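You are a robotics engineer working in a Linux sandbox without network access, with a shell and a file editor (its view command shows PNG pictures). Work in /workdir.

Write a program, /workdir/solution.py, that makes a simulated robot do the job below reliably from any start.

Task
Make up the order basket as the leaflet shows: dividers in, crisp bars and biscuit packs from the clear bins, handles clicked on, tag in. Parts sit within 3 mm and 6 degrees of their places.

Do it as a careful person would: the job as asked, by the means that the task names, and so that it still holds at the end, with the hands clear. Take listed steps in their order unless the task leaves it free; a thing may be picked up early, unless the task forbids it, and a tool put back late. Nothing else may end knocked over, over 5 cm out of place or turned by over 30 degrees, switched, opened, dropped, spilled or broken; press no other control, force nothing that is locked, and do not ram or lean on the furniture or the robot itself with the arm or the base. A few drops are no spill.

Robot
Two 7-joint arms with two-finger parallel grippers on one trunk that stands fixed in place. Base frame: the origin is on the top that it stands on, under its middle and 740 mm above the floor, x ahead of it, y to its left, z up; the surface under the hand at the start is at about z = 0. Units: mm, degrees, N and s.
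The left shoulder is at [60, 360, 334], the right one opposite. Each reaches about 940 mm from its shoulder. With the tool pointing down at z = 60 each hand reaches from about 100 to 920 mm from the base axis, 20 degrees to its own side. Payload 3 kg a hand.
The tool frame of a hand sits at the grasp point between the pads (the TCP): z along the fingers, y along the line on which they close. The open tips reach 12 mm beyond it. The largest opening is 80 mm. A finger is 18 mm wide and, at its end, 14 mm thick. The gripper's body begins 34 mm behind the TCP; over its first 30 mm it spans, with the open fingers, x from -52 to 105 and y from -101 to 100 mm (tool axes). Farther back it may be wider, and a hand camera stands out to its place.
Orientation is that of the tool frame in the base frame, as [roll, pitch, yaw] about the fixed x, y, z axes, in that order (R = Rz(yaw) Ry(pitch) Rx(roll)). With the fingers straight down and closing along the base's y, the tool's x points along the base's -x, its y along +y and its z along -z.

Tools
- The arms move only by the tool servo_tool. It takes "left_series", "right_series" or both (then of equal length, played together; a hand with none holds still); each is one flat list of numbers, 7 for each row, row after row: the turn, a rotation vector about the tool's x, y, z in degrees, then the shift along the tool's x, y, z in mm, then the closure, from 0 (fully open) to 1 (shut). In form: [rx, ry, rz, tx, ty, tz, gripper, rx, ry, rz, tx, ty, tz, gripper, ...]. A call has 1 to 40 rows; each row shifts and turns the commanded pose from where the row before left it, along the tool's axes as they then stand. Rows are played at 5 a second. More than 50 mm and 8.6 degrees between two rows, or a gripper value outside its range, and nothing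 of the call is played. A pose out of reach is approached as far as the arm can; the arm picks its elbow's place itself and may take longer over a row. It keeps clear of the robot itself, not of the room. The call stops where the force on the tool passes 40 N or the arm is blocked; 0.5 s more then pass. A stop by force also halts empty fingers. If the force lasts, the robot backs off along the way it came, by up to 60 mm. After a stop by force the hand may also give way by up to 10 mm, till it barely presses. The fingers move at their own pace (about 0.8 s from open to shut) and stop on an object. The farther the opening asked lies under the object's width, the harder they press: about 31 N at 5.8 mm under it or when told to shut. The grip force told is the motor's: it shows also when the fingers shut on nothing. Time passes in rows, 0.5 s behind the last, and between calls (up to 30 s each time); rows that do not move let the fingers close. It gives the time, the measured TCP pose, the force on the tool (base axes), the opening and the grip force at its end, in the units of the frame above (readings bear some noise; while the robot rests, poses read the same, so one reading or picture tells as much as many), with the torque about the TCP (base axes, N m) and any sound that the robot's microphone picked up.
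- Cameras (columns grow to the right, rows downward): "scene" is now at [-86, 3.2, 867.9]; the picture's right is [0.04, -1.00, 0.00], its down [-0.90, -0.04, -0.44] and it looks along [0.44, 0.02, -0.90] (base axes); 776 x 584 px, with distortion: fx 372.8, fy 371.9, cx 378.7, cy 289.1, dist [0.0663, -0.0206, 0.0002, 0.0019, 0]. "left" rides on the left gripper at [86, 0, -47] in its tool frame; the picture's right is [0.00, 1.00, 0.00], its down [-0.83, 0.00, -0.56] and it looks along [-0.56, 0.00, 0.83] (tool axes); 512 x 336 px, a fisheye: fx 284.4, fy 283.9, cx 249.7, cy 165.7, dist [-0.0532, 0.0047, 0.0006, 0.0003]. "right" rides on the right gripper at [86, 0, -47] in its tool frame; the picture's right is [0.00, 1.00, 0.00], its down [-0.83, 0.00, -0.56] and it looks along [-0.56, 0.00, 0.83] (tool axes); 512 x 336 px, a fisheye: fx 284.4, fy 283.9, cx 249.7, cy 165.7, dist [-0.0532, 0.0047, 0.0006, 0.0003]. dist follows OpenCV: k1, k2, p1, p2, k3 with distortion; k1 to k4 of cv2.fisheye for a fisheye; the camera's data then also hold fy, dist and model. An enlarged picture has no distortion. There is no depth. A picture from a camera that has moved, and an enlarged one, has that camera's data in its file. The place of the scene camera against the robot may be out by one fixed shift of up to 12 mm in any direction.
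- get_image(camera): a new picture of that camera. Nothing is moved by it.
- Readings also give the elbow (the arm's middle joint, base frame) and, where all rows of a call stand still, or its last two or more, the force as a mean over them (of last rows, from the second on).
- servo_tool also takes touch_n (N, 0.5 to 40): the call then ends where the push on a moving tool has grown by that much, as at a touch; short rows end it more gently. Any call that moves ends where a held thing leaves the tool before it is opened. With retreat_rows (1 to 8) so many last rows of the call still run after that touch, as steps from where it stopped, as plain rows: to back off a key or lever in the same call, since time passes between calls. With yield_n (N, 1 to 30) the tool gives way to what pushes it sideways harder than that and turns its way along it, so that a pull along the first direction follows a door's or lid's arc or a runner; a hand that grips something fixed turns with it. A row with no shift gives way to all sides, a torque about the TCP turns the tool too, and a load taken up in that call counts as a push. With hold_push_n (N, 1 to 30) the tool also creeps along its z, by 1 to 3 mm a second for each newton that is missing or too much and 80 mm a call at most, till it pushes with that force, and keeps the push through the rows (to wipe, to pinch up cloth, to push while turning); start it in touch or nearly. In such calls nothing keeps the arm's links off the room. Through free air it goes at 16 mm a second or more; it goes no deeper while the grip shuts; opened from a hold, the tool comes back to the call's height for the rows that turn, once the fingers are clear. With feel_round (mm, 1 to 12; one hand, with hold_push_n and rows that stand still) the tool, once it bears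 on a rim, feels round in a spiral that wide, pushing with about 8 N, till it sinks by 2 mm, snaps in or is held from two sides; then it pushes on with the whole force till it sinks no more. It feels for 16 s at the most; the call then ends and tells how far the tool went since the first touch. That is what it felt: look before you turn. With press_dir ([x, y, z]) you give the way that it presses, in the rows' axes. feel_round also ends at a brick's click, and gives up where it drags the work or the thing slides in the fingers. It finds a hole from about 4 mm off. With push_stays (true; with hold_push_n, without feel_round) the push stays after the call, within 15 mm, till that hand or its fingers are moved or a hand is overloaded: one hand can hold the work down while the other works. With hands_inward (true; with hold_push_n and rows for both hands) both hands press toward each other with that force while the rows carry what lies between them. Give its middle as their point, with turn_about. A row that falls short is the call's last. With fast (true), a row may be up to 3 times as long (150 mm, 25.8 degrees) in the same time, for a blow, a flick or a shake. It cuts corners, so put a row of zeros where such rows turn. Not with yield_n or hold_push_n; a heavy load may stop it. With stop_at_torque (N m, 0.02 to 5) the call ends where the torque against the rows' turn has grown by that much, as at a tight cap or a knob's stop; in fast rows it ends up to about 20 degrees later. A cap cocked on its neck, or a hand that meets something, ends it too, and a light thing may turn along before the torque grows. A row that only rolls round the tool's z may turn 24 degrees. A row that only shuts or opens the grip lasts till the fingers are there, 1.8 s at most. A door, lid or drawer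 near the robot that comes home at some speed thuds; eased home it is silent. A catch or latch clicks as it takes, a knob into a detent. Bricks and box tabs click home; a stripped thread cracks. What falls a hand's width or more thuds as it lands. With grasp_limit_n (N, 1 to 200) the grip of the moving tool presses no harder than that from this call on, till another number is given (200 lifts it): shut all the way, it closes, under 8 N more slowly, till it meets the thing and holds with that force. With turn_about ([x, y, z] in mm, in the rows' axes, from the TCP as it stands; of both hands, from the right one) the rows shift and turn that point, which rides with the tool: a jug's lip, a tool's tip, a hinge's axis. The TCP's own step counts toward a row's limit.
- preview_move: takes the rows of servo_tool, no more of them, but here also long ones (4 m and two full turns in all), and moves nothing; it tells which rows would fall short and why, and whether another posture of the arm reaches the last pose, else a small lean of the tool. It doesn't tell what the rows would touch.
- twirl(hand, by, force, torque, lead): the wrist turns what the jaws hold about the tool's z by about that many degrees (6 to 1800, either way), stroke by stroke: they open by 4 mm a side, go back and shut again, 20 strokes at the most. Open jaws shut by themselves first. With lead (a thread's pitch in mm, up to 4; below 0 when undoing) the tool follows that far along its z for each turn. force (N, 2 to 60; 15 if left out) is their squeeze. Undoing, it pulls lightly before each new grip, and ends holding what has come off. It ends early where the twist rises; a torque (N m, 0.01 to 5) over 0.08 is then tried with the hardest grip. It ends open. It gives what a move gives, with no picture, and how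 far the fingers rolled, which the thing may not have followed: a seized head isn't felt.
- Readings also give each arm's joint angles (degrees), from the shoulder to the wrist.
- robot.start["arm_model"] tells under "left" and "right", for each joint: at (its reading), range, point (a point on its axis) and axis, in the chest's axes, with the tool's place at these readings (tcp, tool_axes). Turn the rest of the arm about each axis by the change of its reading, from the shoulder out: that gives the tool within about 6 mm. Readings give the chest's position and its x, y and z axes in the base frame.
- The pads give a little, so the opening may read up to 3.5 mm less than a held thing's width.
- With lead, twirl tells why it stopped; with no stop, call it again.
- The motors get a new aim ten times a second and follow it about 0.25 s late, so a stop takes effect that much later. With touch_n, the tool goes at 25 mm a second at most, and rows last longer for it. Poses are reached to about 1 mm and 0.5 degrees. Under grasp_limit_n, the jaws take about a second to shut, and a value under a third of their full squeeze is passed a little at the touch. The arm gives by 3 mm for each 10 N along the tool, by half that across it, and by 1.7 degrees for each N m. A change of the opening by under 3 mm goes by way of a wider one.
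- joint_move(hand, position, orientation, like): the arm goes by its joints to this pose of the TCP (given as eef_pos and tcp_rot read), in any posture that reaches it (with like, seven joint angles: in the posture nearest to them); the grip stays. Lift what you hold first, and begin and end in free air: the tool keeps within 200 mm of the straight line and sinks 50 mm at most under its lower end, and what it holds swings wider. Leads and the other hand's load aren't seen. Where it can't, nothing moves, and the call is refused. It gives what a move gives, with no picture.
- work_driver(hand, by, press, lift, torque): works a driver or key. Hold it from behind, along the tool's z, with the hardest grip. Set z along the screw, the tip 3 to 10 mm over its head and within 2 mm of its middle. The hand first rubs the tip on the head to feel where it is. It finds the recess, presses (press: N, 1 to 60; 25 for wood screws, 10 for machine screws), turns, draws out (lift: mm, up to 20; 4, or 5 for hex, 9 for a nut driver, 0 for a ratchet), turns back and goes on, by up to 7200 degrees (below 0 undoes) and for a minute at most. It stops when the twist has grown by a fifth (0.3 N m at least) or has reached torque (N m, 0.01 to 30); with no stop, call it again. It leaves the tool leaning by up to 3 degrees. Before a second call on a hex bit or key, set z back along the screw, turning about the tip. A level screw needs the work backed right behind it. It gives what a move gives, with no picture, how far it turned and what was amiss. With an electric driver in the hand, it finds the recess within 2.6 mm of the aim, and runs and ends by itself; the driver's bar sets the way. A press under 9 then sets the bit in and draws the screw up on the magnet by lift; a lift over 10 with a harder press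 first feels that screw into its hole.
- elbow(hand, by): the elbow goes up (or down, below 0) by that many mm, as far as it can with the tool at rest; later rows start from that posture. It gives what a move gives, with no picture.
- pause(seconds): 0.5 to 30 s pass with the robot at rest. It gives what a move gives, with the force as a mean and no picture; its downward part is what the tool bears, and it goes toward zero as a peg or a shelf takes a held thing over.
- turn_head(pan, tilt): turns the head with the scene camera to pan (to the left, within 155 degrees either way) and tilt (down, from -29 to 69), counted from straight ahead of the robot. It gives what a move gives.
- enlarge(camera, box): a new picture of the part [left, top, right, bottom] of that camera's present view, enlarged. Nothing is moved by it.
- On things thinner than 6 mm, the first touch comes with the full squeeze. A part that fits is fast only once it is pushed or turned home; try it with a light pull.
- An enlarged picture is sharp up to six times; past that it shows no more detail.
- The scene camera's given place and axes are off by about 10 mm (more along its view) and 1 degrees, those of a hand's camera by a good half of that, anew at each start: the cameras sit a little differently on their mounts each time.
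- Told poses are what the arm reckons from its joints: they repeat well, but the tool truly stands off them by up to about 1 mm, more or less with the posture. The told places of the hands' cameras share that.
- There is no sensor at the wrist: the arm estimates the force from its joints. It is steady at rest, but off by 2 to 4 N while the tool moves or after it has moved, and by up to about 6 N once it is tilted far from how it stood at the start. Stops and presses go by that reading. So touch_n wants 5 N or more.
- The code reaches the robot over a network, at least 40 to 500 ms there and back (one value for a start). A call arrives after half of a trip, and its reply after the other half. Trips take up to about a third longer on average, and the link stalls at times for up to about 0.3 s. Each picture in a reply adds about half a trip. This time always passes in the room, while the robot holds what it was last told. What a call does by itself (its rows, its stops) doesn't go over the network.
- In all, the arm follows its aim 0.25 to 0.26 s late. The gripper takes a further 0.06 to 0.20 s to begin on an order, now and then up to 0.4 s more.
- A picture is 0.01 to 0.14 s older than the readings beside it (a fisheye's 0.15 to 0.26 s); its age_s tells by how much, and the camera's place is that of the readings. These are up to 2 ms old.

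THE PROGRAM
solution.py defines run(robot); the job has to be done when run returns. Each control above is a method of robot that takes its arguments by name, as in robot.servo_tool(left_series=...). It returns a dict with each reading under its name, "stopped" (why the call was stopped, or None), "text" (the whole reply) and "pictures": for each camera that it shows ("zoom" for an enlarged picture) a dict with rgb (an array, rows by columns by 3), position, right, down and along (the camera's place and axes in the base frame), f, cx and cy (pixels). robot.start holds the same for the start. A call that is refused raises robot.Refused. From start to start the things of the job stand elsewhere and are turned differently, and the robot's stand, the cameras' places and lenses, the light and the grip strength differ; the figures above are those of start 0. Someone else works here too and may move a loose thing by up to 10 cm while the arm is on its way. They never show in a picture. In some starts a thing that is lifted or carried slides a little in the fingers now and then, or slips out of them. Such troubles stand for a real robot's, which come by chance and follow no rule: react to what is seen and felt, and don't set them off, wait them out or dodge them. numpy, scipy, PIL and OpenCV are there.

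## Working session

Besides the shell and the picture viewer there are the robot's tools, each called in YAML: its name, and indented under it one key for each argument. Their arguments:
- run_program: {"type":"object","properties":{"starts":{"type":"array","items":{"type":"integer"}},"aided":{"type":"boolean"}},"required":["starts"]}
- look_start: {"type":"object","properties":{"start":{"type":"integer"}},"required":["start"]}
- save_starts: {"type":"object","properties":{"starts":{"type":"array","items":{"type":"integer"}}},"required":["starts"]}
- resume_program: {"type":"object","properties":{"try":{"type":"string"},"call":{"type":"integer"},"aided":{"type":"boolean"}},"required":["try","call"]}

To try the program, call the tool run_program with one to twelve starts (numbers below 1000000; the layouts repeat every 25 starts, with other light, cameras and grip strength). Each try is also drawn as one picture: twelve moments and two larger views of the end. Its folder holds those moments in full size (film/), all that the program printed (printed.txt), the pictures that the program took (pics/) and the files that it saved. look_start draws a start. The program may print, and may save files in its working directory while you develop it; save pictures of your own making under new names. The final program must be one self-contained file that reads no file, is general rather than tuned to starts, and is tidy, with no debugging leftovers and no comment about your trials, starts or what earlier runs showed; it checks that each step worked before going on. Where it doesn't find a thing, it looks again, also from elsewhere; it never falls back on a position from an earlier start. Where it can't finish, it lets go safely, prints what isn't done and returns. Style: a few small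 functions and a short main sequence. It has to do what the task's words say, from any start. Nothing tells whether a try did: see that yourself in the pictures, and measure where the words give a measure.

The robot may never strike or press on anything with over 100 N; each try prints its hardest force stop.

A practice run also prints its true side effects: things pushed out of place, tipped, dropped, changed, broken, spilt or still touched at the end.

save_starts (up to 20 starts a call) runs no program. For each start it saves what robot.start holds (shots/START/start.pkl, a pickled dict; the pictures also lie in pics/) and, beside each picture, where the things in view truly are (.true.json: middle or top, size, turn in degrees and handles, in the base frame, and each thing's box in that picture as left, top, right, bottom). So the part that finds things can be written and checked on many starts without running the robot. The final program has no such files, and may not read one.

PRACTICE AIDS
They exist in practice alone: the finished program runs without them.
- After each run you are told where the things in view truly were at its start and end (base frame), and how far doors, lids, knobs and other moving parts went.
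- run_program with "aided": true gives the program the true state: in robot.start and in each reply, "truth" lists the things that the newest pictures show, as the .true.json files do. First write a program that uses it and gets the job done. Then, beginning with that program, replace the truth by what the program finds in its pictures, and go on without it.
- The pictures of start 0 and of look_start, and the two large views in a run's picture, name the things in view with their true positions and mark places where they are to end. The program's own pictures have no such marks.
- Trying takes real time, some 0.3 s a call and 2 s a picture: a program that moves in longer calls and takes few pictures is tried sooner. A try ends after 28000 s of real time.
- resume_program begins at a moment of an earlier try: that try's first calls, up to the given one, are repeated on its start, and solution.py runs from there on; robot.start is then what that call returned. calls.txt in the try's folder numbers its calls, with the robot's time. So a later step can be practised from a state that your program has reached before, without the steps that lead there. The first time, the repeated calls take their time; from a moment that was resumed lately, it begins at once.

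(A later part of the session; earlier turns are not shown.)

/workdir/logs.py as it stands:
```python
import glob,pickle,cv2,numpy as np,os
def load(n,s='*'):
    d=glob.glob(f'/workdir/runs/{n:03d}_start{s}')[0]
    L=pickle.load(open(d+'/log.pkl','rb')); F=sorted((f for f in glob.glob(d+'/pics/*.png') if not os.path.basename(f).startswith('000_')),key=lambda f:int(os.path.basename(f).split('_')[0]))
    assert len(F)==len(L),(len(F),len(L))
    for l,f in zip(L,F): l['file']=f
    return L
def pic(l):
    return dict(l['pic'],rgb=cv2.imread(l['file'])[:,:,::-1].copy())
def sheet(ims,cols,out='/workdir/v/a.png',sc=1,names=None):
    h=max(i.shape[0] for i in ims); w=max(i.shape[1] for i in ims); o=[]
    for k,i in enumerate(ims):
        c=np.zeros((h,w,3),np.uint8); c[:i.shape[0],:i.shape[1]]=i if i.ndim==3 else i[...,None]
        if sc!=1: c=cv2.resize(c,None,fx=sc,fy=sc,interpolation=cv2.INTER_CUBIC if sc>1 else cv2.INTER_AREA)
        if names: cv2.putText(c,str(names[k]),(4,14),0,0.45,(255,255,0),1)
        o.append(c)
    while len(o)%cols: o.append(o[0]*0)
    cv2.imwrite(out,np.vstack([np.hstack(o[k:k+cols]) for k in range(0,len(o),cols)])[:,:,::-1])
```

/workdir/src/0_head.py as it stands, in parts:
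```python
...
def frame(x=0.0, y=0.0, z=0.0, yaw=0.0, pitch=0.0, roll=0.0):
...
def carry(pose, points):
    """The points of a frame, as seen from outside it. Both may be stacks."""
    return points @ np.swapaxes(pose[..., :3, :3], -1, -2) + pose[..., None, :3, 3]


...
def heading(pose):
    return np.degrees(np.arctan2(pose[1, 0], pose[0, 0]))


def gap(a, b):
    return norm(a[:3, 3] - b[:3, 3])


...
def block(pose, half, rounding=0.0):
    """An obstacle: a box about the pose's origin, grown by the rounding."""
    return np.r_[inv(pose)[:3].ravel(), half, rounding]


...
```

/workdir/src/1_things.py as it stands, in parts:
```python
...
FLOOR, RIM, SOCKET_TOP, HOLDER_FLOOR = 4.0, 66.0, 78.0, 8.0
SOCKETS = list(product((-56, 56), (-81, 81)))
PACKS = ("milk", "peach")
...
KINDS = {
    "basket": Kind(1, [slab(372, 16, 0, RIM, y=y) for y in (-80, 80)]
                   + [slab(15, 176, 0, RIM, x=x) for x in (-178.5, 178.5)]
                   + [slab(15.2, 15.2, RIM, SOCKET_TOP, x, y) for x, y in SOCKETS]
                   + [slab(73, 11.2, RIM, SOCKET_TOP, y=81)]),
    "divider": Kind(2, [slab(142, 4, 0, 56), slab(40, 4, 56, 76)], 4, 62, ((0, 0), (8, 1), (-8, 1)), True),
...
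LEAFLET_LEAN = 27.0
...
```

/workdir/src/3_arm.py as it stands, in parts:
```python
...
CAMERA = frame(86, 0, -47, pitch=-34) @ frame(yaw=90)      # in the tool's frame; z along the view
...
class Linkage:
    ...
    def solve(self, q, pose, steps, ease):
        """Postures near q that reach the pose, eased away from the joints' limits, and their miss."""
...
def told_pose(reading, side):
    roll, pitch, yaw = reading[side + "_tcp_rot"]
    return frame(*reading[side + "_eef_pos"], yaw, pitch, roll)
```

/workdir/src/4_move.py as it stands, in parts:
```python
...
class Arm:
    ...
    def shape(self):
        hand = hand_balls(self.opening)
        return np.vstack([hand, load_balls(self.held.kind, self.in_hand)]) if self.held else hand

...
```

View /workdir/v/a.png

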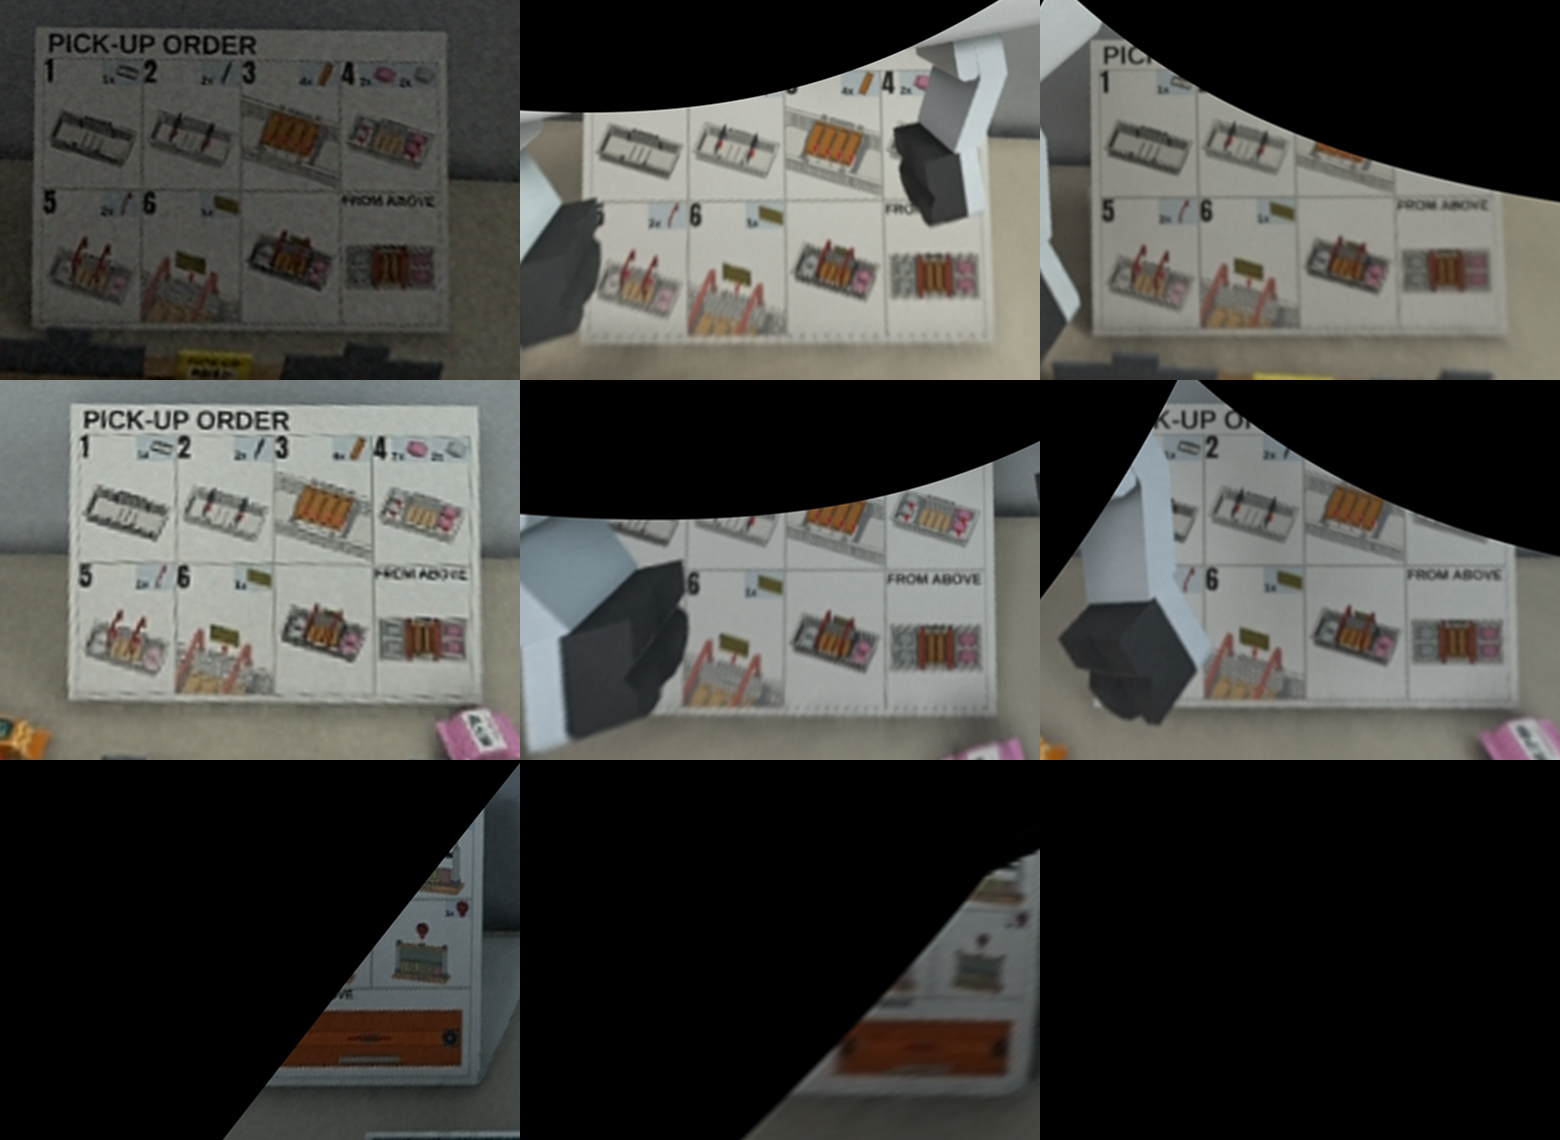

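```bash
cd /workdir; cat > src/2_see.py <<'E'


# ------------------------------------------------------------------------------------- seeing

# Colour cues: weights on the logarithms of red, green and blue, with about 1 for a clear edge.
LIGHT, WHITE, BLUISH = np.array([(2.5, 2.5, 2.5), (-4, 2, 9), (-9, 0, 10.5)])
ORANGE, PINK, RED, YELLOW, SLATE = np.array([(3, 0, -3), (4, -8, 4), (3, -3, 0), (-2, 5, -3), (-6, 0, 3.5)])


def sheet(length, width, z, x=0.0, y=0.0):
    """The corners of a level rectangle."""
    return np.array(list(product((x - length / 2, x + length / 2), (y - width / 2, y + width / 2), (z - 0.1, z))))


def plate(length, bottom, top):
    return np.vstack([sheet(length, 4, bottom), sheet(length, 4, top)])


def pillow(length, top_length, width, height):
    """A sealed wrapper: a body with rounded sides that runs out into flat ends."""
    return np.vstack([sheet(length, width, height / 2), sheet(top_length, width - 10, height),
                      sheet(top_length, width, height - 5), sheet(top_length, width, 5)])


def bow():
    """The handle: a round tube on two square feet."""
    turns = np.radians(np.linspace(0, 90, 7))
    rings = [(side * (63 + (18 + 5 * np.cos(a)) * np.cos(t)), 5 * np.sin(a), 67 + (18 + 5 * np.cos(a)) * np.sin(t))
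             for side in (-1, 1) for t in turns for a in np.radians(np.linspace(-90, 90, 5))]
    return np.vstack([rings, sheet(170, 8, 0.1), sheet(172, 4, 12), sheet(162, 10, 12)])


def figure(x, up, length, width, slant):
    """A drawing on the leaflet."""
    return carry(frame(roll=90 - LEAFLET_LEAN) @ frame(x, up, yaw=slant), sheet(length, width, 0))


# What each kind looks like: convex bodies, each with a cue that is higher inside it than around it.
LOOKS = {
    "basket": [(sheet(372, 176, RIM), WHITE), (sheet(342, 144, RIM), -LIGHT),
               (sheet(73.2, 11.2, SOCKET_TOP, y=81), LIGHT), (sheet(66.6, 4.6, 76, y=81), -LIGHT)]
              + [(sheet(8.6, 8.6, 75.5, *at), -LIGHT) for at in SOCKETS],
    "leaflet": [(figure(0, 148.5, 420, 297, 0), WHITE), (figure(152, 62, 91, 43, 0), -LIGHT),
                (figure(48, 68, 78, 39, -16), -LIGHT), (figure(50, 195, 57, 40, -13), ORANGE)]
               + [(figure(x, up, 78, 38, -15), -LIGHT) for x, up in ((-151, 188), (-50, 188), (150, 188), (-152, 44))],
    "divider": [(plate(142, 0, 56), SLATE), (plate(40, 56, 76), SLATE)],
    "tag": [(plate(66, 0, 52), YELLOW)],
    "handle": [(bow(), RED)],
    "bar": [(pillow(124, 80, 30, 28), ORANGE), (sheet(59, 21, 27.5), -ORANGE)],
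    "peach": [(pillow(72, 30, 47, 30), PINK), (sheet(28.5, 42, 29.5), -PINK)],
    "milk": [(pillow(72, 30, 47, 30), BLUISH), (sheet(28.5, 42, 29.5), -BLUISH)],
}


@lru_cache(None)
def edges(kind):
    """Points along the bodies' edges, as (n, 5, 3): place, step to the next, both faces' normals, cue."""
    found = []
    for corners, cue in LOOKS[kind]:
        hull = ConvexHull(corners)
        for face, corner in product(range(len(hull.simplices)), range(3)):
            other = hull.neighbors[face, corner]
            normals = hull.equations[[face, other], :3]
            a, b = corners[np.delete(hull.simplices[face], corner)]
            if face < other and normals[0] @ normals[1] < 0.9999 and norm(b - a) > 0.5:
                count = int(np.clip(norm(b - a) / 4, 2, 40))
                found += [(a + (b - a) * (i + 0.5) / count, (b - a) / count, *normals, cue) for i in range(count)]
    found = np.array(found)
    between_feet = (np.abs(found[:, 0, 0]) < 76) & (found[:, 0, 2] < 20) & (kind == "handle")
    return found[~between_feet]


def contour(kind, eye):
    """The edge points on the outline as seen from the eye: places, steps, outward directions, cues."""
    places, steps, first, second, cues = edges(kind).swapaxes(0, 1)
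    sight = places - eye
    outward = np.cross(sight, steps)
    outward *= (np.sign((outward * (first + second)).sum(1)) / (norm(outward, axis=1) + 1e-9))[:, None]
    on = (first * sight).sum(1) * (second * sight).sum(1) < 0
    return places[on], steps[on], outward[on], cues[on]


def hidden(eye, points, blocks):
    """Which points lie behind a block."""
    blocks = np.array(blocks)
    into, half = blocks[:, :12].reshape(-1, 3, 4), blocks[:, 12:15, None] + blocks[:, 15:, None]
    origin = (into @ [*eye, 1])[..., None]
    sight = into[..., :3] @ (points - eye).T + 1e-9
    a, b = (-half - origin) / sight, (half - origin) / sight
    enters, leaves = np.minimum(a, b).max(1), np.maximum(a, b).min(1)
    return ((enters < leaves) & (enters > 0) & (enters < 1 - 6 / norm(points - eye, axis=1))).any(0)


class View:
    """A hand camera's picture, with the camera's pose and the blocks of the hand before it."""

    def __init__(self, picture, pose, hand):
        self.picture, self.pose, self.hand = picture, pose, hand
        rgb = picture["rgb"].astype(np.float32)
        self.logs = np.log(cv2.GaussianBlur(rgb, (0, 0), 0.7) + np.float32(0.25 * np.median(rgb) + 3))
        self.plans = {}

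    def pixels(self, pose, points):
        """Where the points of a frame at this pose in the camera's frame show in the picture."""
        x, y, z = carry(pose, points).T
        lens, out = self.picture, np.hypot(x, y) + 1e-9
        angle = np.minimum(np.arctan2(out, z), 1.5)
        scale = angle * np.polyval([*lens["dist"][::-1], 1], angle ** 2) / out
        return np.c_[lens["cx"] + lens["f"] * x * scale, lens["cy"] + lens["fy"] * y * scale]

    def colours(self, pixels):
        return cv2.remap(self.logs, pixels.astype(np.float32), None, cv2.INTER_LINEAR, borderValue=(np.nan,) * 3)

    def plan(self, z):
        """The picture laid on the level plane at this height, and the plane's cells."""
        if z not in self.plans:
            cells = np.stack(np.meshgrid(np.arange(-200, 900, CELL), self.pose[1, 3] + np.arange(-640, 640, CELL),
                                         indexing="ij"), -1)
            coarse = np.c_[cells[1::4, 1::4].reshape(-1, 2) + CELL / 2, np.full(cells[1::4, 1::4, 0].size, z)]
            pixels = self.pixels(inv(self.pose), coarse).reshape(*cells[1::4, 1::4].shape)
            self.plans[z] = self.colours(cv2.resize(pixels, None, fx=4, fy=4)), cells
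        return self.plans[z]


CELL = 4


@dataclass
class Sighting:
    pose: np.ndarray
    shown: float        # the share of the outline that is in view
    support: float      # the share of that on which the picture has an edge
    matches: tuple


def match(view, kind, pose, reach, blocks):
    """Looks for the picture's edges within reach (mm) of the outline of a thing at this pose."""
    seen = inv(view.pose) @ pose
    places, steps, outward, cues = contour(kind, inv(seen)[:3, 3])
    at = view.pixels(seen, places)
    along, out = view.pixels(seen, places + steps) - at, view.pixels(seen, places + outward) - at
    weights = np.minimum(norm(along, axis=1) / 3, 1)
    along /= norm(along, axis=1, keepdims=True) + 1e-9
    normals = along[:, ::-1] * [1, -1]
    normals *= np.sign((normals * out).sum(1, keepdims=True))
    reaches = np.clip(reach * norm(out, axis=1, keepdims=True), 1.5, 30)
    offsets = np.arange(-2 - int(reaches.max() + 1), 3 + int(reaches.max() + 1))
    lines = at[:, None] + offsets[:, None] * normals[:, None]
    values = (sum(view.colours(lines + shift * along[:, None]) for shift in (-1, 0, 1)) * cues[:, None]).sum(2) / 3
    contrast = values[:, :-2] - values[:, 2:]
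    before, here, after, offsets = contrast[:, :-2], contrast[:, 1:-1], contrast[:, 2:], offsets[2:-2]
    peaks = (here >= before) & (here > after) & (here > 0.2) & (np.abs(offsets) <= reaches + 0.5)
    merit = np.where(peaks, np.tanh(here) * np.exp(-0.5 * (offsets / reaches) ** 2), 0)
    best = np.arange(len(at)), merit.argmax(1)
    shown = np.isfinite(here[:, len(offsets) // 2]) & ~hidden(view.pose[:3, 3], carry(pose, places), blocks + view.hand)
    found = shown & peaks[best]
    before, here, after = before[best][found], here[best][found], after[best][found]
    offsets = offsets[best[1][found]] + (after - before) / (2 * (2 * here - before - after))
    matches = (places[found], normals[found], at[found] + offsets[:, None] * normals[found],
               weights[found] * np.tanh(here))
    close = weights[found] * np.minimum(here / 0.4, 1) * (np.abs(offsets) < reaches[found, 0])
    return Sighting(pose, weights[shown].sum() / weights.sum(), close.sum() / (weights[shown].sum() + 1), matches)


def misses(view, seen, matches):
    places, normals, pixels, _ = matches
    return ((view.pixels(seen, places) - pixels) * normals).sum(1)


def adjust(misses_at, weights, change, doubt, scale):
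    """The change that best removes the misses, but for those far over the scale; doubt is how large it may be."""
    stiffness = np.diag(1 / np.square(doubt))
    for _ in range(3):
        now = misses_at(change)
        slopes = np.array([misses_at(change + step) - now for step in np.eye(len(change)) / 100]) * 100
        pulls = slopes * weights / (1 + (now / scale) ** 2)
        change = change - np.linalg.solve(pulls @ slopes.T + stiffness, pulls @ now + stiffness @ change)
    return change


def align(view, kind, pose, doubt, blocks, reaches=(7, 4, 2.5, 1.5)):
    """Fits a thing's outline to the picture. doubt is for x, y, z, yaw, pitch and roll in its own frame."""
    change, seen = np.zeros(6), inv(view.pose) @ pose
    for reach in reaches:
        matches = match(view, kind, pose @ frame(*change), reach, blocks).matches
        change = adjust(lambda c: misses(view, seen @ frame(*c), matches), matches[3], change, doubt,
                        0.4 + reach / 4)
    return match(view, kind, pose @ frame(*change), 1.5, blocks)


@lru_cache(None)
def pattern(kind):
    """Pairs of points just inside and just outside a thing's outline, with their cues."""
    upright = kind in KINDS and KINDS[kind].stands
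    places, steps, outward, cues = contour(kind, np.array([1, -1e5, 1] if upright else [1, 1, 1e5]))
    if kind == "leaflet":
        outward[:, 2] = outward[:, 1] / np.tan(np.radians(LEAFLET_LEAN))
        outward /= norm(outward, axis=1, keepdims=True)
    marks = np.cumsum(norm(steps, axis=1) * (places[:, 2] > 16))
    pick = np.searchsorted(marks, np.linspace(1, marks[-1] - 1, int(np.clip(marks[-1] / 20, 20, 70))))
    margin = 8 if kind in ("basket", "leaflet") else 4.5
    return places[pick] - margin * outward[pick], places[pick] + margin * outward[pick], cues[pick]


def suspects(view, kind, z, count):
    """The poses on the table at which the picture is most like a thing of this kind."""
    inner, outer, cues = pattern(kind)
    step = np.degrees(7 / norm(inner[:, :2], axis=1).max())
    yaws = np.arange(-135, -45, step) if kind == "leaflet" else np.arange(-180, 0, min(step, 10))
    border, maps = 60, {}

    def shifted(point, cue):
        key = int(round((point[2] + z) / 6) * 6), tuple(cue)
        if key not in maps:
            maps[key] = np.pad(view.plan(key[0])[0] @ cue.astype(np.float32), border, constant_values=np.nan)
        row, column = np.round(point[:2] / CELL).astype(int) + border
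        return maps[key][row:row - 2 * border or None, column:column - 2 * border or None]

    scores = np.zeros((len(yaws), *view.plan(0)[0].shape[:2]), np.float32)
    for score, yaw in zip(scores, yaws):
        for a, b, cue in zip(carry(frame(yaw=yaw), inner), carry(frame(yaw=yaw), outer), cues):
            score += np.clip(cv2.patchNaNs(shifted(a, cue) - shifted(b, cue), 0), -1, 1)
    best = scores.max(0) / len(cues)
    tops = np.argwhere((best == maximum_filter(best, 7)) & (best > 0.25))
    tops = sorted(map(tuple, tops), key=lambda top: -best[top])[:count]
    return [(frame(*view.plan(0)[1][top], z, yaws[scores[:, top[0], top[1]].argmax()]), best[top]) for top in tops]
E
cat > vlib.py <<'E'
import pickle,sys,time,os
from logs import *
for f in ('src/0_head.py','src/1_things.py','src/2_see.py','src/3_arm.py','src/4_move.py','src/5_plan.py','truthlib.py'): exec(compile(open('/workdir/'+f).read(),f,'exec'))
np.set_printoptions(precision=2,suppress=True,linewidth=170)
def fingers(tool,opening):
    return [block(tool@frame(0,s*(opening/2+8),0),(11,9,13),1) for s in(-1,1)]+[block(tool@frame(0,s*(opening/2+20),-22),(11,14,16),1) for s in(-1,1)]+[block(tool@frame(0,0,-60),(21,105,26),1)]
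def mkview(l,mount=CAMERA):
    tool=told_pose(l['read'],l['name'])
    return View(pic(l),tool@mount,fingers(tool,l['read'][l['name']+'_opening']))
def draw(view,im,kind,pose,col=(0,255,0),sc=1,s=None):
    seen=inv(view.pose)@pose; P=contour(kind,inv(seen)[:3,3])[0]
    for p in view.pixels(seen,P): cv2.circle(im,tuple(np.round((p+.5)*sc*16-8).astype(int).tolist()),8,col,-1,cv2.LINE_AA,4)
    if s:
        for p in s.matches[2]: cv2.circle(im,tuple(np.round((p+.5)*sc*16-8).astype(int).tolist()),8,(255,0,255),-1,cv2.LINE_AA,4)
def err(a,b,sym=180):
    e=inv(b)@a; return np.r_[e[:3,3],(heading(e)+sym/2)%sym-sym/2]
def truths(l): return [t for t in map(true_thing,l['truth']) if t]
E
cat > t5.py <<'E'
from vlib import *
os.system('rm -f v/a.png'); ims=[]
L=load(13,9)
for l in L[1:13]:
    v=mkview(l); im=v.picture['rgb'].copy(); T=truths(l); t0=time.time(); out=[]
    for kind in LOOKS:
        z=8 if kind in KINDS and KINDS[kind].stands else 2 if kind in('bar',)+PACKS else 0
        for pose,sc in suspects(v,kind,z,KINDS[kind].count+1 if kind in KINDS else 2):
            s=align(v,kind,pose,[10,10,3,5,.3,.3],[])
            near=min([gap(t.pose,s.pose) for t in T if t.kind==kind],default=999)
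            out.append('%s %.2f/%.2f/%.2f%s'%(kind[:3],sc,s.shown,s.support,'*' if near<25 else ''))
            draw(v,im,kind,s.pose,(0,255,0) if s.support>.6 else (255,0,0))
    print('%.1fs'%(time.time()-t0),' | '.join(out)); ims.append(im)
sheet(ims,3)
E
python3 t5.py
```

```text
Traceback (most recent call last):
  File "/workdir/t5.py", line 8, in <module>
    for pose,sc in suspects(v,kind,z,KINDS[kind].count+1 if kind in KINDS else 2):
                   ~~~~~~~~^^^^^^^^^^^^^^^^^^^^^^^^^^^^^^^^^^^^^^^^^^^^^^^^^^^^^^
  File "src/2_see.py", line 222, in suspects
    score += np.clip(cv2.patchNaNs(shifted(a, cue) - shifted(b, cue), 0), -1, 1)
                                   ~~~~~~~~~~~~~~~~^~~~~~~~~~~~~~~~~
ValueError: operands could not be broadcast together with shapes (276,320) (276,0) 
```

View /workdir/v/a.png

```text
The path /workdir/v/a.png does not exist. Please provide a valid path.
```

```bash
cd /workdir; sed -i 's/border, maps = 60, {}/border, maps = 72, {}/; s/np.arange(-200, 900, CELL)/np.arange(-200, 888, CELL)/' src/2_see.py; python3 t5.py
```

```text
2.9s bas 0.38/0.65/0.32 | bas 0.37/0.74/0.38 | lea 0.32/0.93/0.18 | lea 0.30/0.68/0.30 | div 0.57/0.00/0.00 | div 0.55/0.06/0.00 | div 0.54/0.13/0.00 | tag 0.98/0.85/0.78 | tag 0.98/0.88/0.82 | han 0.70/1.00/0.86 | han 0.59/1.00/0.88* | han 0.54/0.93/0.37 | bar 0.65/1.00/0.83* | bar 0.58/1.00/0.61 | bar 0.58/1.00/0.55 | bar 0.57/1.00/0.55 | bar 0.53/0.92/0.70* | pea 0.46/1.00/0.21 | pea 0.44/1.00/0.15 | pea 0.40/1.00/0.18 | mil 0.65/1.00/0.23 | mil 0.65/0.97/0.48 | mil 0.64/1.00/0.34
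2.4s bas 0.57/0.85/0.86* | bas 0.48/1.00/0.57 | lea 0.37/0.95/0.21 | lea 0.36/0.95/0.22 | div 0.66/1.00/0.33 | div 0.53/1.00/0.26 | div 0.52/1.00/0.62 | tag 0.63/1.00/0.48 | tag 0.59/1.00/0.38 | han 0.58/1.00/0.92* | han 0.51/1.00/0.64 | han 0.50/1.00/0.35 | bar 0.92/1.00/0.98* | bar 0.87/1.00/0.83* | bar 0.74/1.00/0.84* | bar 0.57/1.00/0.83* | bar 0.55/1.00/0.59 | pea 0.42/1.00/0.18 | pea 0.41/1.00/0.19 | pea 0.34/1.00/0.20 | mil 0.62/1.00/0.32 | mil 0.59/1.00/0.34 | mil 0.58/1.00/0.34
2.0s bas 0.56/0.85/0.80* | bas 0.43/1.00/0.23 | lea 0.38/0.97/0.20 | lea 0.35/0.91/0.26 | div 0.68/1.00/0.40 | div 0.66/1.00/0.44 | div 0.63/1.00/0.35 | tag 0.74/1.00/0.38 | tag 0.66/1.00/0.51 | han 0.99/1.00/0.85* | han 0.49/1.00/0.53* | han 0.38/1.00/0.23 | bar 0.89/1.00/0.97* | bar 0.87/1.00/0.98* | bar 0.76/1.00/0.92* | bar 0.75/1.00/0.76* | bar 0.44/1.00/0.24 | pea 0.43/1.00/0.21 | pea 0.40/1.00/0.32 | pea 0.39/1.00/0.30 | mil 0.69/1.00/0.23 | mil 0.56/1.00/0.29 | mil 0.54/1.00/0.42
2.6s bas 0.26/0.91/0.12 | bas 0.26/0.94/0.18 | lea 0.27/0.94/0.09 | lea 0.25/0.86/0.14 | div 0.63/1.00/0.35 | div 0.63/1.00/0.35 | div 0.63/1.00/0.35 | tag 0.72/1.00/0.51 | tag 0.70/1.00/0.50 | han 0.98/1.00/0.82* | han 0.48/1.00/0.46 | han 0.41/1.00/0.38 | bar 0.46/1.00/0.36 | bar 0.46/1.00/0.31 | bar 0.42/1.00/0.45 | bar 0.39/1.00/0.30 | bar 0.34/1.00/0.25 | pea 0.67/1.00/0.87* | pea 0.67/1.00/0.94* | pea 0.38/1.00/0.24 | mil 0.60/1.00/0.32 | mil 0.56/1.00/0.65* | mil 0.56/1.00/0.29
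2.5s bas 0.45/0.83/0.88* | bas 0.39/1.00/0.22 | lea 0.61/0.80/0.70 | lea 0.33/1.00/0.23 | div 0.51/1.00/0.73 | div 0.45/0.44/0.14 | div 0.41/1.00/0.55 | tag 0.44/1.00/0.03 | tag 0.44/1.00/0.68* | han 0.59/1.00/0.87* | han 0.38/1.00/0.23 | han 0.37/1.00/0.19 | bar 0.49/1.00/0.31 | bar 0.44/1.00/0.27 | bar 0.44/1.00/0.29 | bar 0.44/1.00/0.34 | bar 0.43/1.00/0.30 | pea 0.82/1.00/0.91* | pea 0.67/1.00/0.85* | pea 0.36/1.00/0.19 | mil 0.54/1.00/0.73* | mil 0.53/1.00/0.28 | mil 0.50/1.00/0.33
2.2s bas 0.68/1.00/0.84* | bas 0.48/1.00/0.25 | lea 0.62/0.70/0.75* | lea 0.38/0.87/0.23 | div 0.54/0.23/0.26 | div 0.52/1.00/0.51 | div 0.50/1.00/0.33 | tag 0.71/1.00/0.92* | tag 0.65/0.85/0.47 | han 0.48/1.00/0.87 | han 0.47/1.00/0.91* | han 0.39/1.00/0.24 | bar 0.67/1.00/0.80* | bar 0.66/1.00/0.90* | bar 0.59/1.00/0.78 | bar 0.56/0.92/0.80* | bar 0.51/1.00/0.37 | pea 0.70/1.00/0.84* | pea 0.40/0.84/0.18 | pea 0.37/1.00/0.16 | mil 0.65/1.00/0.26 | mil 0.64/1.00/0.36 | mil 0.63/1.00/0.35
2.1s bas 0.74/0.99/0.89* | bas 0.51/1.00/0.26 | lea 0.61/0.71/0.83 | lea 0.37/0.98/0.24 | div 0.61/1.00/0.37 | div 0.60/1.00/0.40 | div 0.59/1.00/0.55* | tag 0.79/1.00/0.43 | tag 0.68/1.00/0.62* | han 0.67/0.69/0.75* | han 0.52/0.68/0.54* | han 0.40/1.00/0.22 | bar 0.88/1.00/0.98* | bar 0.83/1.00/0.96* | bar 0.82/1.00/0.90* | bar 0.71/1.00/0.82* | bar 0.45/0.85/0.46 | pea 0.41/1.00/0.31 | pea 0.40/0.45/0.54 | pea 0.40/0.88/0.33 | mil 0.64/1.00/0.26 | mil 0.56/1.00/0.33 | mil 0.56/1.00/0.30
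2.1s bas 0.56/0.93/0.80* | bas 0.47/0.99/0.40 | lea 0.42/0.52/0.69* | lea 0.37/0.90/0.21 | div 0.67/1.00/0.53* | div 0.65/1.00/0.56* | div 0.57/1.00/0.40 | tag 0.77/1.00/0.58* | tag 0.75/1.00/0.46 | han 0.82/0.81/0.86* | han 0.45/0.58/0.79* | han 0.41/1.00/0.33 | bar 0.74/1.00/0.93* | bar 0.64/1.00/0.68* | bar 0.51/0.71/0.62* | bar 0.51/0.88/0.37 | bar 0.47/1.00/0.36 | pea 0.40/1.00/0.27 | pea 0.40/0.75/0.34 | pea 0.40/1.00/0.26 | mil 0.71/1.00/0.39 | mil 0.66/1.00/0.32 | mil 0.57/0.95/0.22
2.5s bas 0.60/1.00/0.79* | bas 0.52/0.86/0.39 | lea 0.43/0.55/0.75* | lea 0.38/0.86/0.20 | div 0.61/1.00/0.46* | div 0.60/1.00/0.48* | div 0.44/1.00/0.46 | tag 0.76/1.00/0.64* | tag 0.67/1.00/0.52 | han 0.95/1.00/0.81* | han 0.48/0.87/0.49* | han 0.44/1.00/0.40 | bar 0.69/1.00/0.87* | bar 0.54/1.00/0.37 | bar 0.43/1.00/0.37 | bar 0.43/1.00/0.19 | bar 0.42/1.00/0.35 | pea 0.60/0.82/0.76* | pea 0.53/1.00/0.75* | pea 0.40/1.00/0.24 | mil 0.59/1.00/0.23 | mil 0.58/1.00/0.30 | mil 0.57/1.00/0.29
2.3s bas 0.61/1.00/0.78* | bas 0.48/0.86/0.37 | lea 0.44/0.55/0.75* | lea 0.39/0.86/0.19 | div 0.61/1.00/0.46* | div 0.60/1.00/0.46* | div 0.45/1.00/0.46 | tag 0.76/1.00/0.66* | tag 0.69/1.00/0.52 | han 0.94/1.00/0.81* | han 0.47/0.87/0.49* | han 0.47/1.00/0.43 | bar 0.69/1.00/0.89* | bar 0.56/1.00/0.35 | bar 0.44/1.00/0.19 | bar 0.43/1.00/0.35 | bar 0.42/1.00/0.23 | pea 0.61/0.82/0.75* | pea 0.52/1.00/0.73* | pea 0.41/1.00/0.24 | mil 0.59/1.00/0.23 | mil 0.55/1.00/0.27 | mil 0.55/1.00/0.22
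2.0s bas 0.56/0.92/0.74* | bas 0.50/1.00/0.29 | lea 0.36/0.54/0.26 | lea 0.33/0.87/0.18 | div 0.67/1.00/0.52* | div 0.60/1.00/0.29 | div 0.53/1.00/0.30 | tag 0.84/1.00/0.60* | tag 0.70/1.00/0.50 | han 1.00/1.00/0.83* | han 0.51/0.00/0.00 | han 0.44/1.00/0.39 | bar 0.75/1.00/0.71* | bar 0.62/1.00/0.71* | bar 0.59/1.00/0.57* | bar 0.50/0.00/0.00 | bar 0.49/1.00/0.64 | pea 0.77/1.00/0.84* | pea 0.42/0.00/0.00 | pea 0.40/1.00/0.25 | mil 0.74/1.00/0.37 | mil 0.70/1.00/0.45 | mil 0.69/1.00/0.40
2.1s bas 0.66/1.00/0.83* | bas 0.55/0.99/0.54 | lea 0.35/0.68/0.25 | lea 0.33/0.46/0.73* | div 0.50/0.65/0.35 | div 0.49/0.27/0.22 | div 0.49/0.93/0.27 | tag 0.56/1.00/0.73* | tag 0.51/0.94/0.36 | han 0.56/0.57/0.80* | han 0.35/0.58/0.39 | han 0.35/0.57/0.51 | bar 0.63/1.00/0.85* | bar 0.58/0.87/0.63* | bar 0.47/0.79/0.56* | bar 0.44/0.69/0.47 | bar 0.43/0.47/0.24 | pea 0.60/1.00/0.90 | pea 0.40/1.00/0.20 | pea 0.40/0.63/0.18 | mil 0.64/0.87/0.32 | mil 0.63/1.00/0.49 | mil 0.60/1.00/0.46Traceback (most recent call last):
  File "/workdir/t5.py", line 14, in <module>
    sheet(ims,3)
    ~~~~~^^^^^^^
TypeError: sheet() missing 1 required positional argument: 'z'
```

View /workdir/v/a.png

```text
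The path /workdir/v/a.png does not exist. Please provide a valid path.
```

```bash
cd /workdir; sed -i 's/sheet(/level(/g' src/2_see.py; cat >> vlib.py <<'E'
def shotlog(s,c):
    import json
    st=pickle.load(open(f'/workdir/shots/{s}/start.pkl','rb'))
    return dict(name=c,tag='start',read=st,pic={k:v for k,v in st['pictures'][c].items() if k!='rgb'},file=f'/workdir/shots/{s}/pics/000_{c}.png',truth=json.load(open(f'/workdir/shots/{s}/pics/000_{c}.true.json'))['things'])
E
cat > t6.py <<'E'
from vlib import *
from PIL import Image, ImageDraw
rows=[]
LL=[(s,shotlog(s,c)) for s in range(40) for c in('left','right')]+[(100+s,l) for s in(9,13,16,20) for l in load(13,s)[1:]]+[(200,l) for l in load(11)+load(12) if l['name']!='scene']
PT={'bar':[(x,y,27) for x in(-36,36) for y in(-8,0,8)],'peach':[(x,y,24) for x in(-22,22) for y in(-12,0,12)],'handle':[(x,0,87) for x in range(-50,51,20)],'tag':[(x,0,46) for x in(-25,-10,10,25)],'divider':[(x,0,44) for x in(-50,-20,20,50)],'basket':[(x,y,66) for x in(-140,-110,110,140) for y in(-80,80)]}
PT['milk']=PT['peach']
for s,l in LL:
    v=mkview(l); rgb=v.picture['rgb'].astype(float); lg=np.log(cv2.GaussianBlur(rgb,(0,0),.7)+4)
    grip=np.median(np.vstack([lg[322:334,10:60].reshape(-1,3),lg[322:334,-70:-20].reshape(-1,3)]),0)
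    med=np.median(lg[:230].reshape(-1,3),0)
    for t in truths(l):
        if t.kind not in PT: continue
        a=align(v,t.kind,t.pose,[10,10,3,2,.3,.3],[],(12,8,4,2))
        if a.shown<.8 or a.support<(.65 if t.kind!='divider' else .5): continue
        px=np.round(v.pixels(inv(v.pose)@a.pose,np.array(PT[t.kind],float))).astype(int); px=px[(px>=0).all(1)&(px<[512,336]).all(1)]
        if len(px)<3: continue
        c=np.median(lg[px[:,1],px[:,0]],0); rows.append((s,l['name'],t.kind,c,grip,med))
pickle.dump(rows,open('col.pkl','wb'))
for k in PT:
    R=[r for r in rows if r[2]==k]
    for name,f in (('raw',lambda r:r[3]),('grip',lambda r:r[3]-r[4]),('med',lambda r:r[3]-r[5])):
        C=np.array([f(r) for r in R]); X=np.c_[C[:,0]-C[:,1],C[:,2]-C[:,1],C.mean(1)]
        print(k,len(R),name,'R-G',np.percentile(X[:,0],[2,50,98]),'B-G',np.percentile(X[:,1],[2,50,98]),'L',np.percentile(X[:,2],[2,50,98]))
for name,f in (('grip',lambda r:r[4]),('med',lambda r:r[5]),('med-grip',lambda r:r[5]-r[4])):
    C=np.array([f(r) for r in rows]); X=np.c_[C[:,0]-C[:,1],C[:,2]-C[:,1],C.mean(1)]
    print(name,'R-G',np.percentile(X[:,0],[2,50,98]),'B-G',np.percentile(X[:,1],[2,50,98]),'L',np.percentile(X[:,2],[2,50,98]))
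E
python3 t6.py
```

```text
bar 211 raw R-G [0.22 0.32 0.5 ] B-G [-1.04 -0.59 -0.36] L [4.22 4.64 4.99]
bar 211 grip R-G [0.22 0.35 0.51] B-G [-1.03 -0.6  -0.38] L [-0.58 -0.18  0.17]
bar 211 med R-G [0.15 0.29 0.45] B-G [-1.02 -0.51 -0.31] L [-0.39 -0.06  0.26]
peach 165 raw R-G [0.21 0.4  0.45] B-G [0.12 0.24 0.31] L [4.23 4.82 5.1 ]
peach 165 grip R-G [0.24 0.42 0.49] B-G [0.12 0.23 0.28] L [-0.5   0.06  0.32]
peach 165 med R-G [0.16 0.37 0.5 ] B-G [0.19 0.29 0.35] L [-0.36  0.07  0.27]
handle 134 raw R-G [0.66 1.26 1.47] B-G [-0.27 -0.15  0.  ] L [3.76 4.12 4.91]
handle 134 grip R-G [0.67 1.28 1.51] B-G [-0.27 -0.16 -0.01] L [-1.   -0.66  0.11]
handle 134 med R-G [0.62 1.23 1.43] B-G [-0.19 -0.08  0.06] L [-0.81 -0.62  0.02]
tag 83 raw R-G [0.02 0.08 0.13] B-G [-1.18 -0.84 -0.5 ] L [4.33 4.62 5.04]
tag 83 grip R-G [0.05 0.12 0.16] B-G [-1.2  -0.85 -0.48] L [-0.53 -0.14  0.24]
tag 83 med R-G [-0.01  0.06  0.16] B-G [-1.13 -0.77 -0.38] L [-0.49 -0.09  0.34]
divider 225 raw R-G [-0.13 -0.05  0.03] B-G [-0.07  0.04  0.1 ] L [3.51 4.01 4.52]
divider 225 grip R-G [-0.11 -0.03  0.07] B-G [-0.05  0.03  0.1 ] L [-1.12 -0.74 -0.27]
divider 225 med R-G [-0.18 -0.08  0.07] B-G [0.02 0.09 0.19] L [-1.17 -0.67 -0.17]
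basket 72 raw R-G [-0.09 -0.02  0.01] B-G [-0.03 -0.    0.05] L [4.94 5.15 5.37]
basket 72 grip R-G [-0.09 -0.    0.05] B-G [-0.02 -0.01  0.04] L [0.04 0.42 0.59]
basket 72 med R-G [-0.12 -0.04  0.01] B-G [0.03 0.06 0.11] L [0.25 0.43 0.6 ]
milk 109 raw R-G [-0.14 -0.07 -0.04] B-G [0.01 0.05 0.11] L [4.79 4.96 5.2 ]
milk 109 grip R-G [-0.11 -0.04 -0.  ] B-G [0.01 0.03 0.08] L [-0.05  0.28  0.47]
milk 109 med R-G [-0.15 -0.09 -0.  ] B-G [0.06 0.1  0.14] L [0.13 0.22 0.37]
grip R-G [-0.1  -0.02  0.04] B-G [-0.04  0.    0.08] L [4.52 4.73 5.22]
med R-G [-0.09  0.03  0.12] B-G [-0.14 -0.06  0.02] L [4.44 4.71 4.96]
med-grip R-G [-0.06  0.05  0.12] B-G [-0.13 -0.07 -0.01] L [-0.39 -0.04  0.17]
```

```bash
cd /workdir; cat > t7.py <<'E'
from vlib import *
os.system('rm -f v/a.png')
def crop(v,pose,z,hx=50,hy=35,k=4):
    g=np.stack(np.meshgrid(np.arange(-hx,hx,1/k),np.arange(hy,-hy,-1/k)),-1); P=np.c_[g.reshape(-1,2),np.full(g[...,0].size,z)]
    px=v.pixels(inv(v.pose)@pose,P).reshape(g.shape).astype(np.float32)
    im=cv2.remap(v.picture['rgb'],px,None,cv2.INTER_CUBIC)
    for x in range(-40,41,10): cv2.line(im,((hx+x)*k,0),((hx+x)*k,8),(255,0,0),1)
    for y in range(-30,31,10): cv2.line(im,(0,(hy+y)*k),(8,(hy+y)*k),(255,0,0),1)
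    return im
if __name__=='__main__':
  ims=[];names=[]
  for n,l in enumerate(load(11)+load(12)):
    if l['name']=='scene': continue
    v=mkview(l)
    for t in truths(l):
        if t.kind in('milk','peach') and t.pose[2,3]<10 and norm(v.pose[:2,3]-t.pose[:2,3])<110 and v.pose[2,3]<320:
            a=align(v,t.kind,t.pose,[10,10,1,2,.3,.3],[],(12,8,4,2))
            if a.shown>.9: ims.append(crop(v,a.pose,30)); names.append('%d %s %.2f'%(n,t.kind,a.support))
  print(len(ims)); idx=sorted(range(len(ims)),key=lambda i:names[i].split()[1])[:16]
  sheet([ims[i] for i in idx],4,names=[names[i] for i in idx])
E
python3 t7.py
```

```text
42
```

View /workdir/v/a.png

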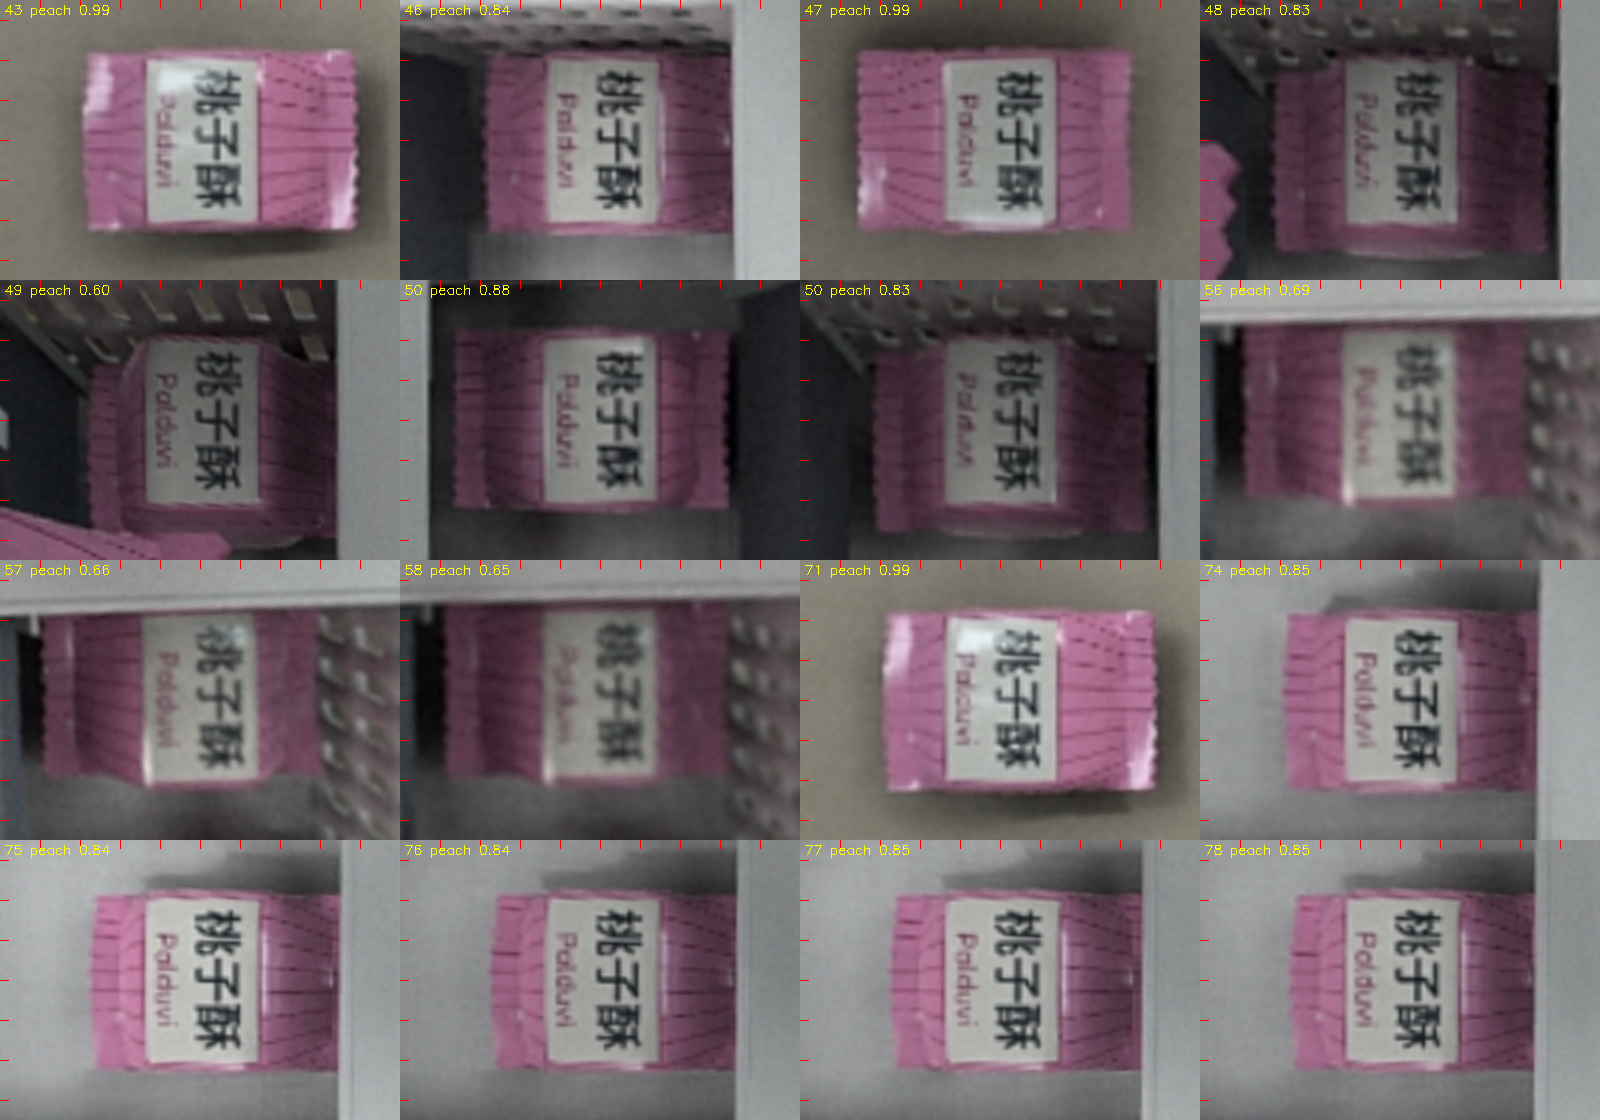

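```bash
cd /workdir; cat > t8.py <<'E'
from t7 import *
ims=[];names=[]
LL=[(s,shotlog(s,c)) for s in range(40) for c in('left','right')]+[(100+s,l) for s in(9,13,16,20) for l in load(13,s)[1:]]+[(200,l) for l in load(11)+load(12) if l['name']!='scene']
C=[]
for n,l in LL:
    v=None
    for t in truths(l):
        if t.kind=='milk' and t.pose[2,3]<10:
            v=v or mkview(l); a=align(v,t.kind,t.pose,[10,10,1,2,.3,.3],[],(12,8,4,2))
            if a.shown>.9: C.append((gap(v.pose,t.pose),crop(v,a.pose,30,k=3),'%d d%.0f %.2f'%(n,gap(v.pose,t.pose),a.support)))
C.sort(key=lambda c:c[0]); print(len(C)); C=C[:10]+C[10::(len(C)-10)//20][:20]
sheet([c[1] for c in C],5,names=[c[2] for c in C])
E
python3 t8.py
```

```text
148
```

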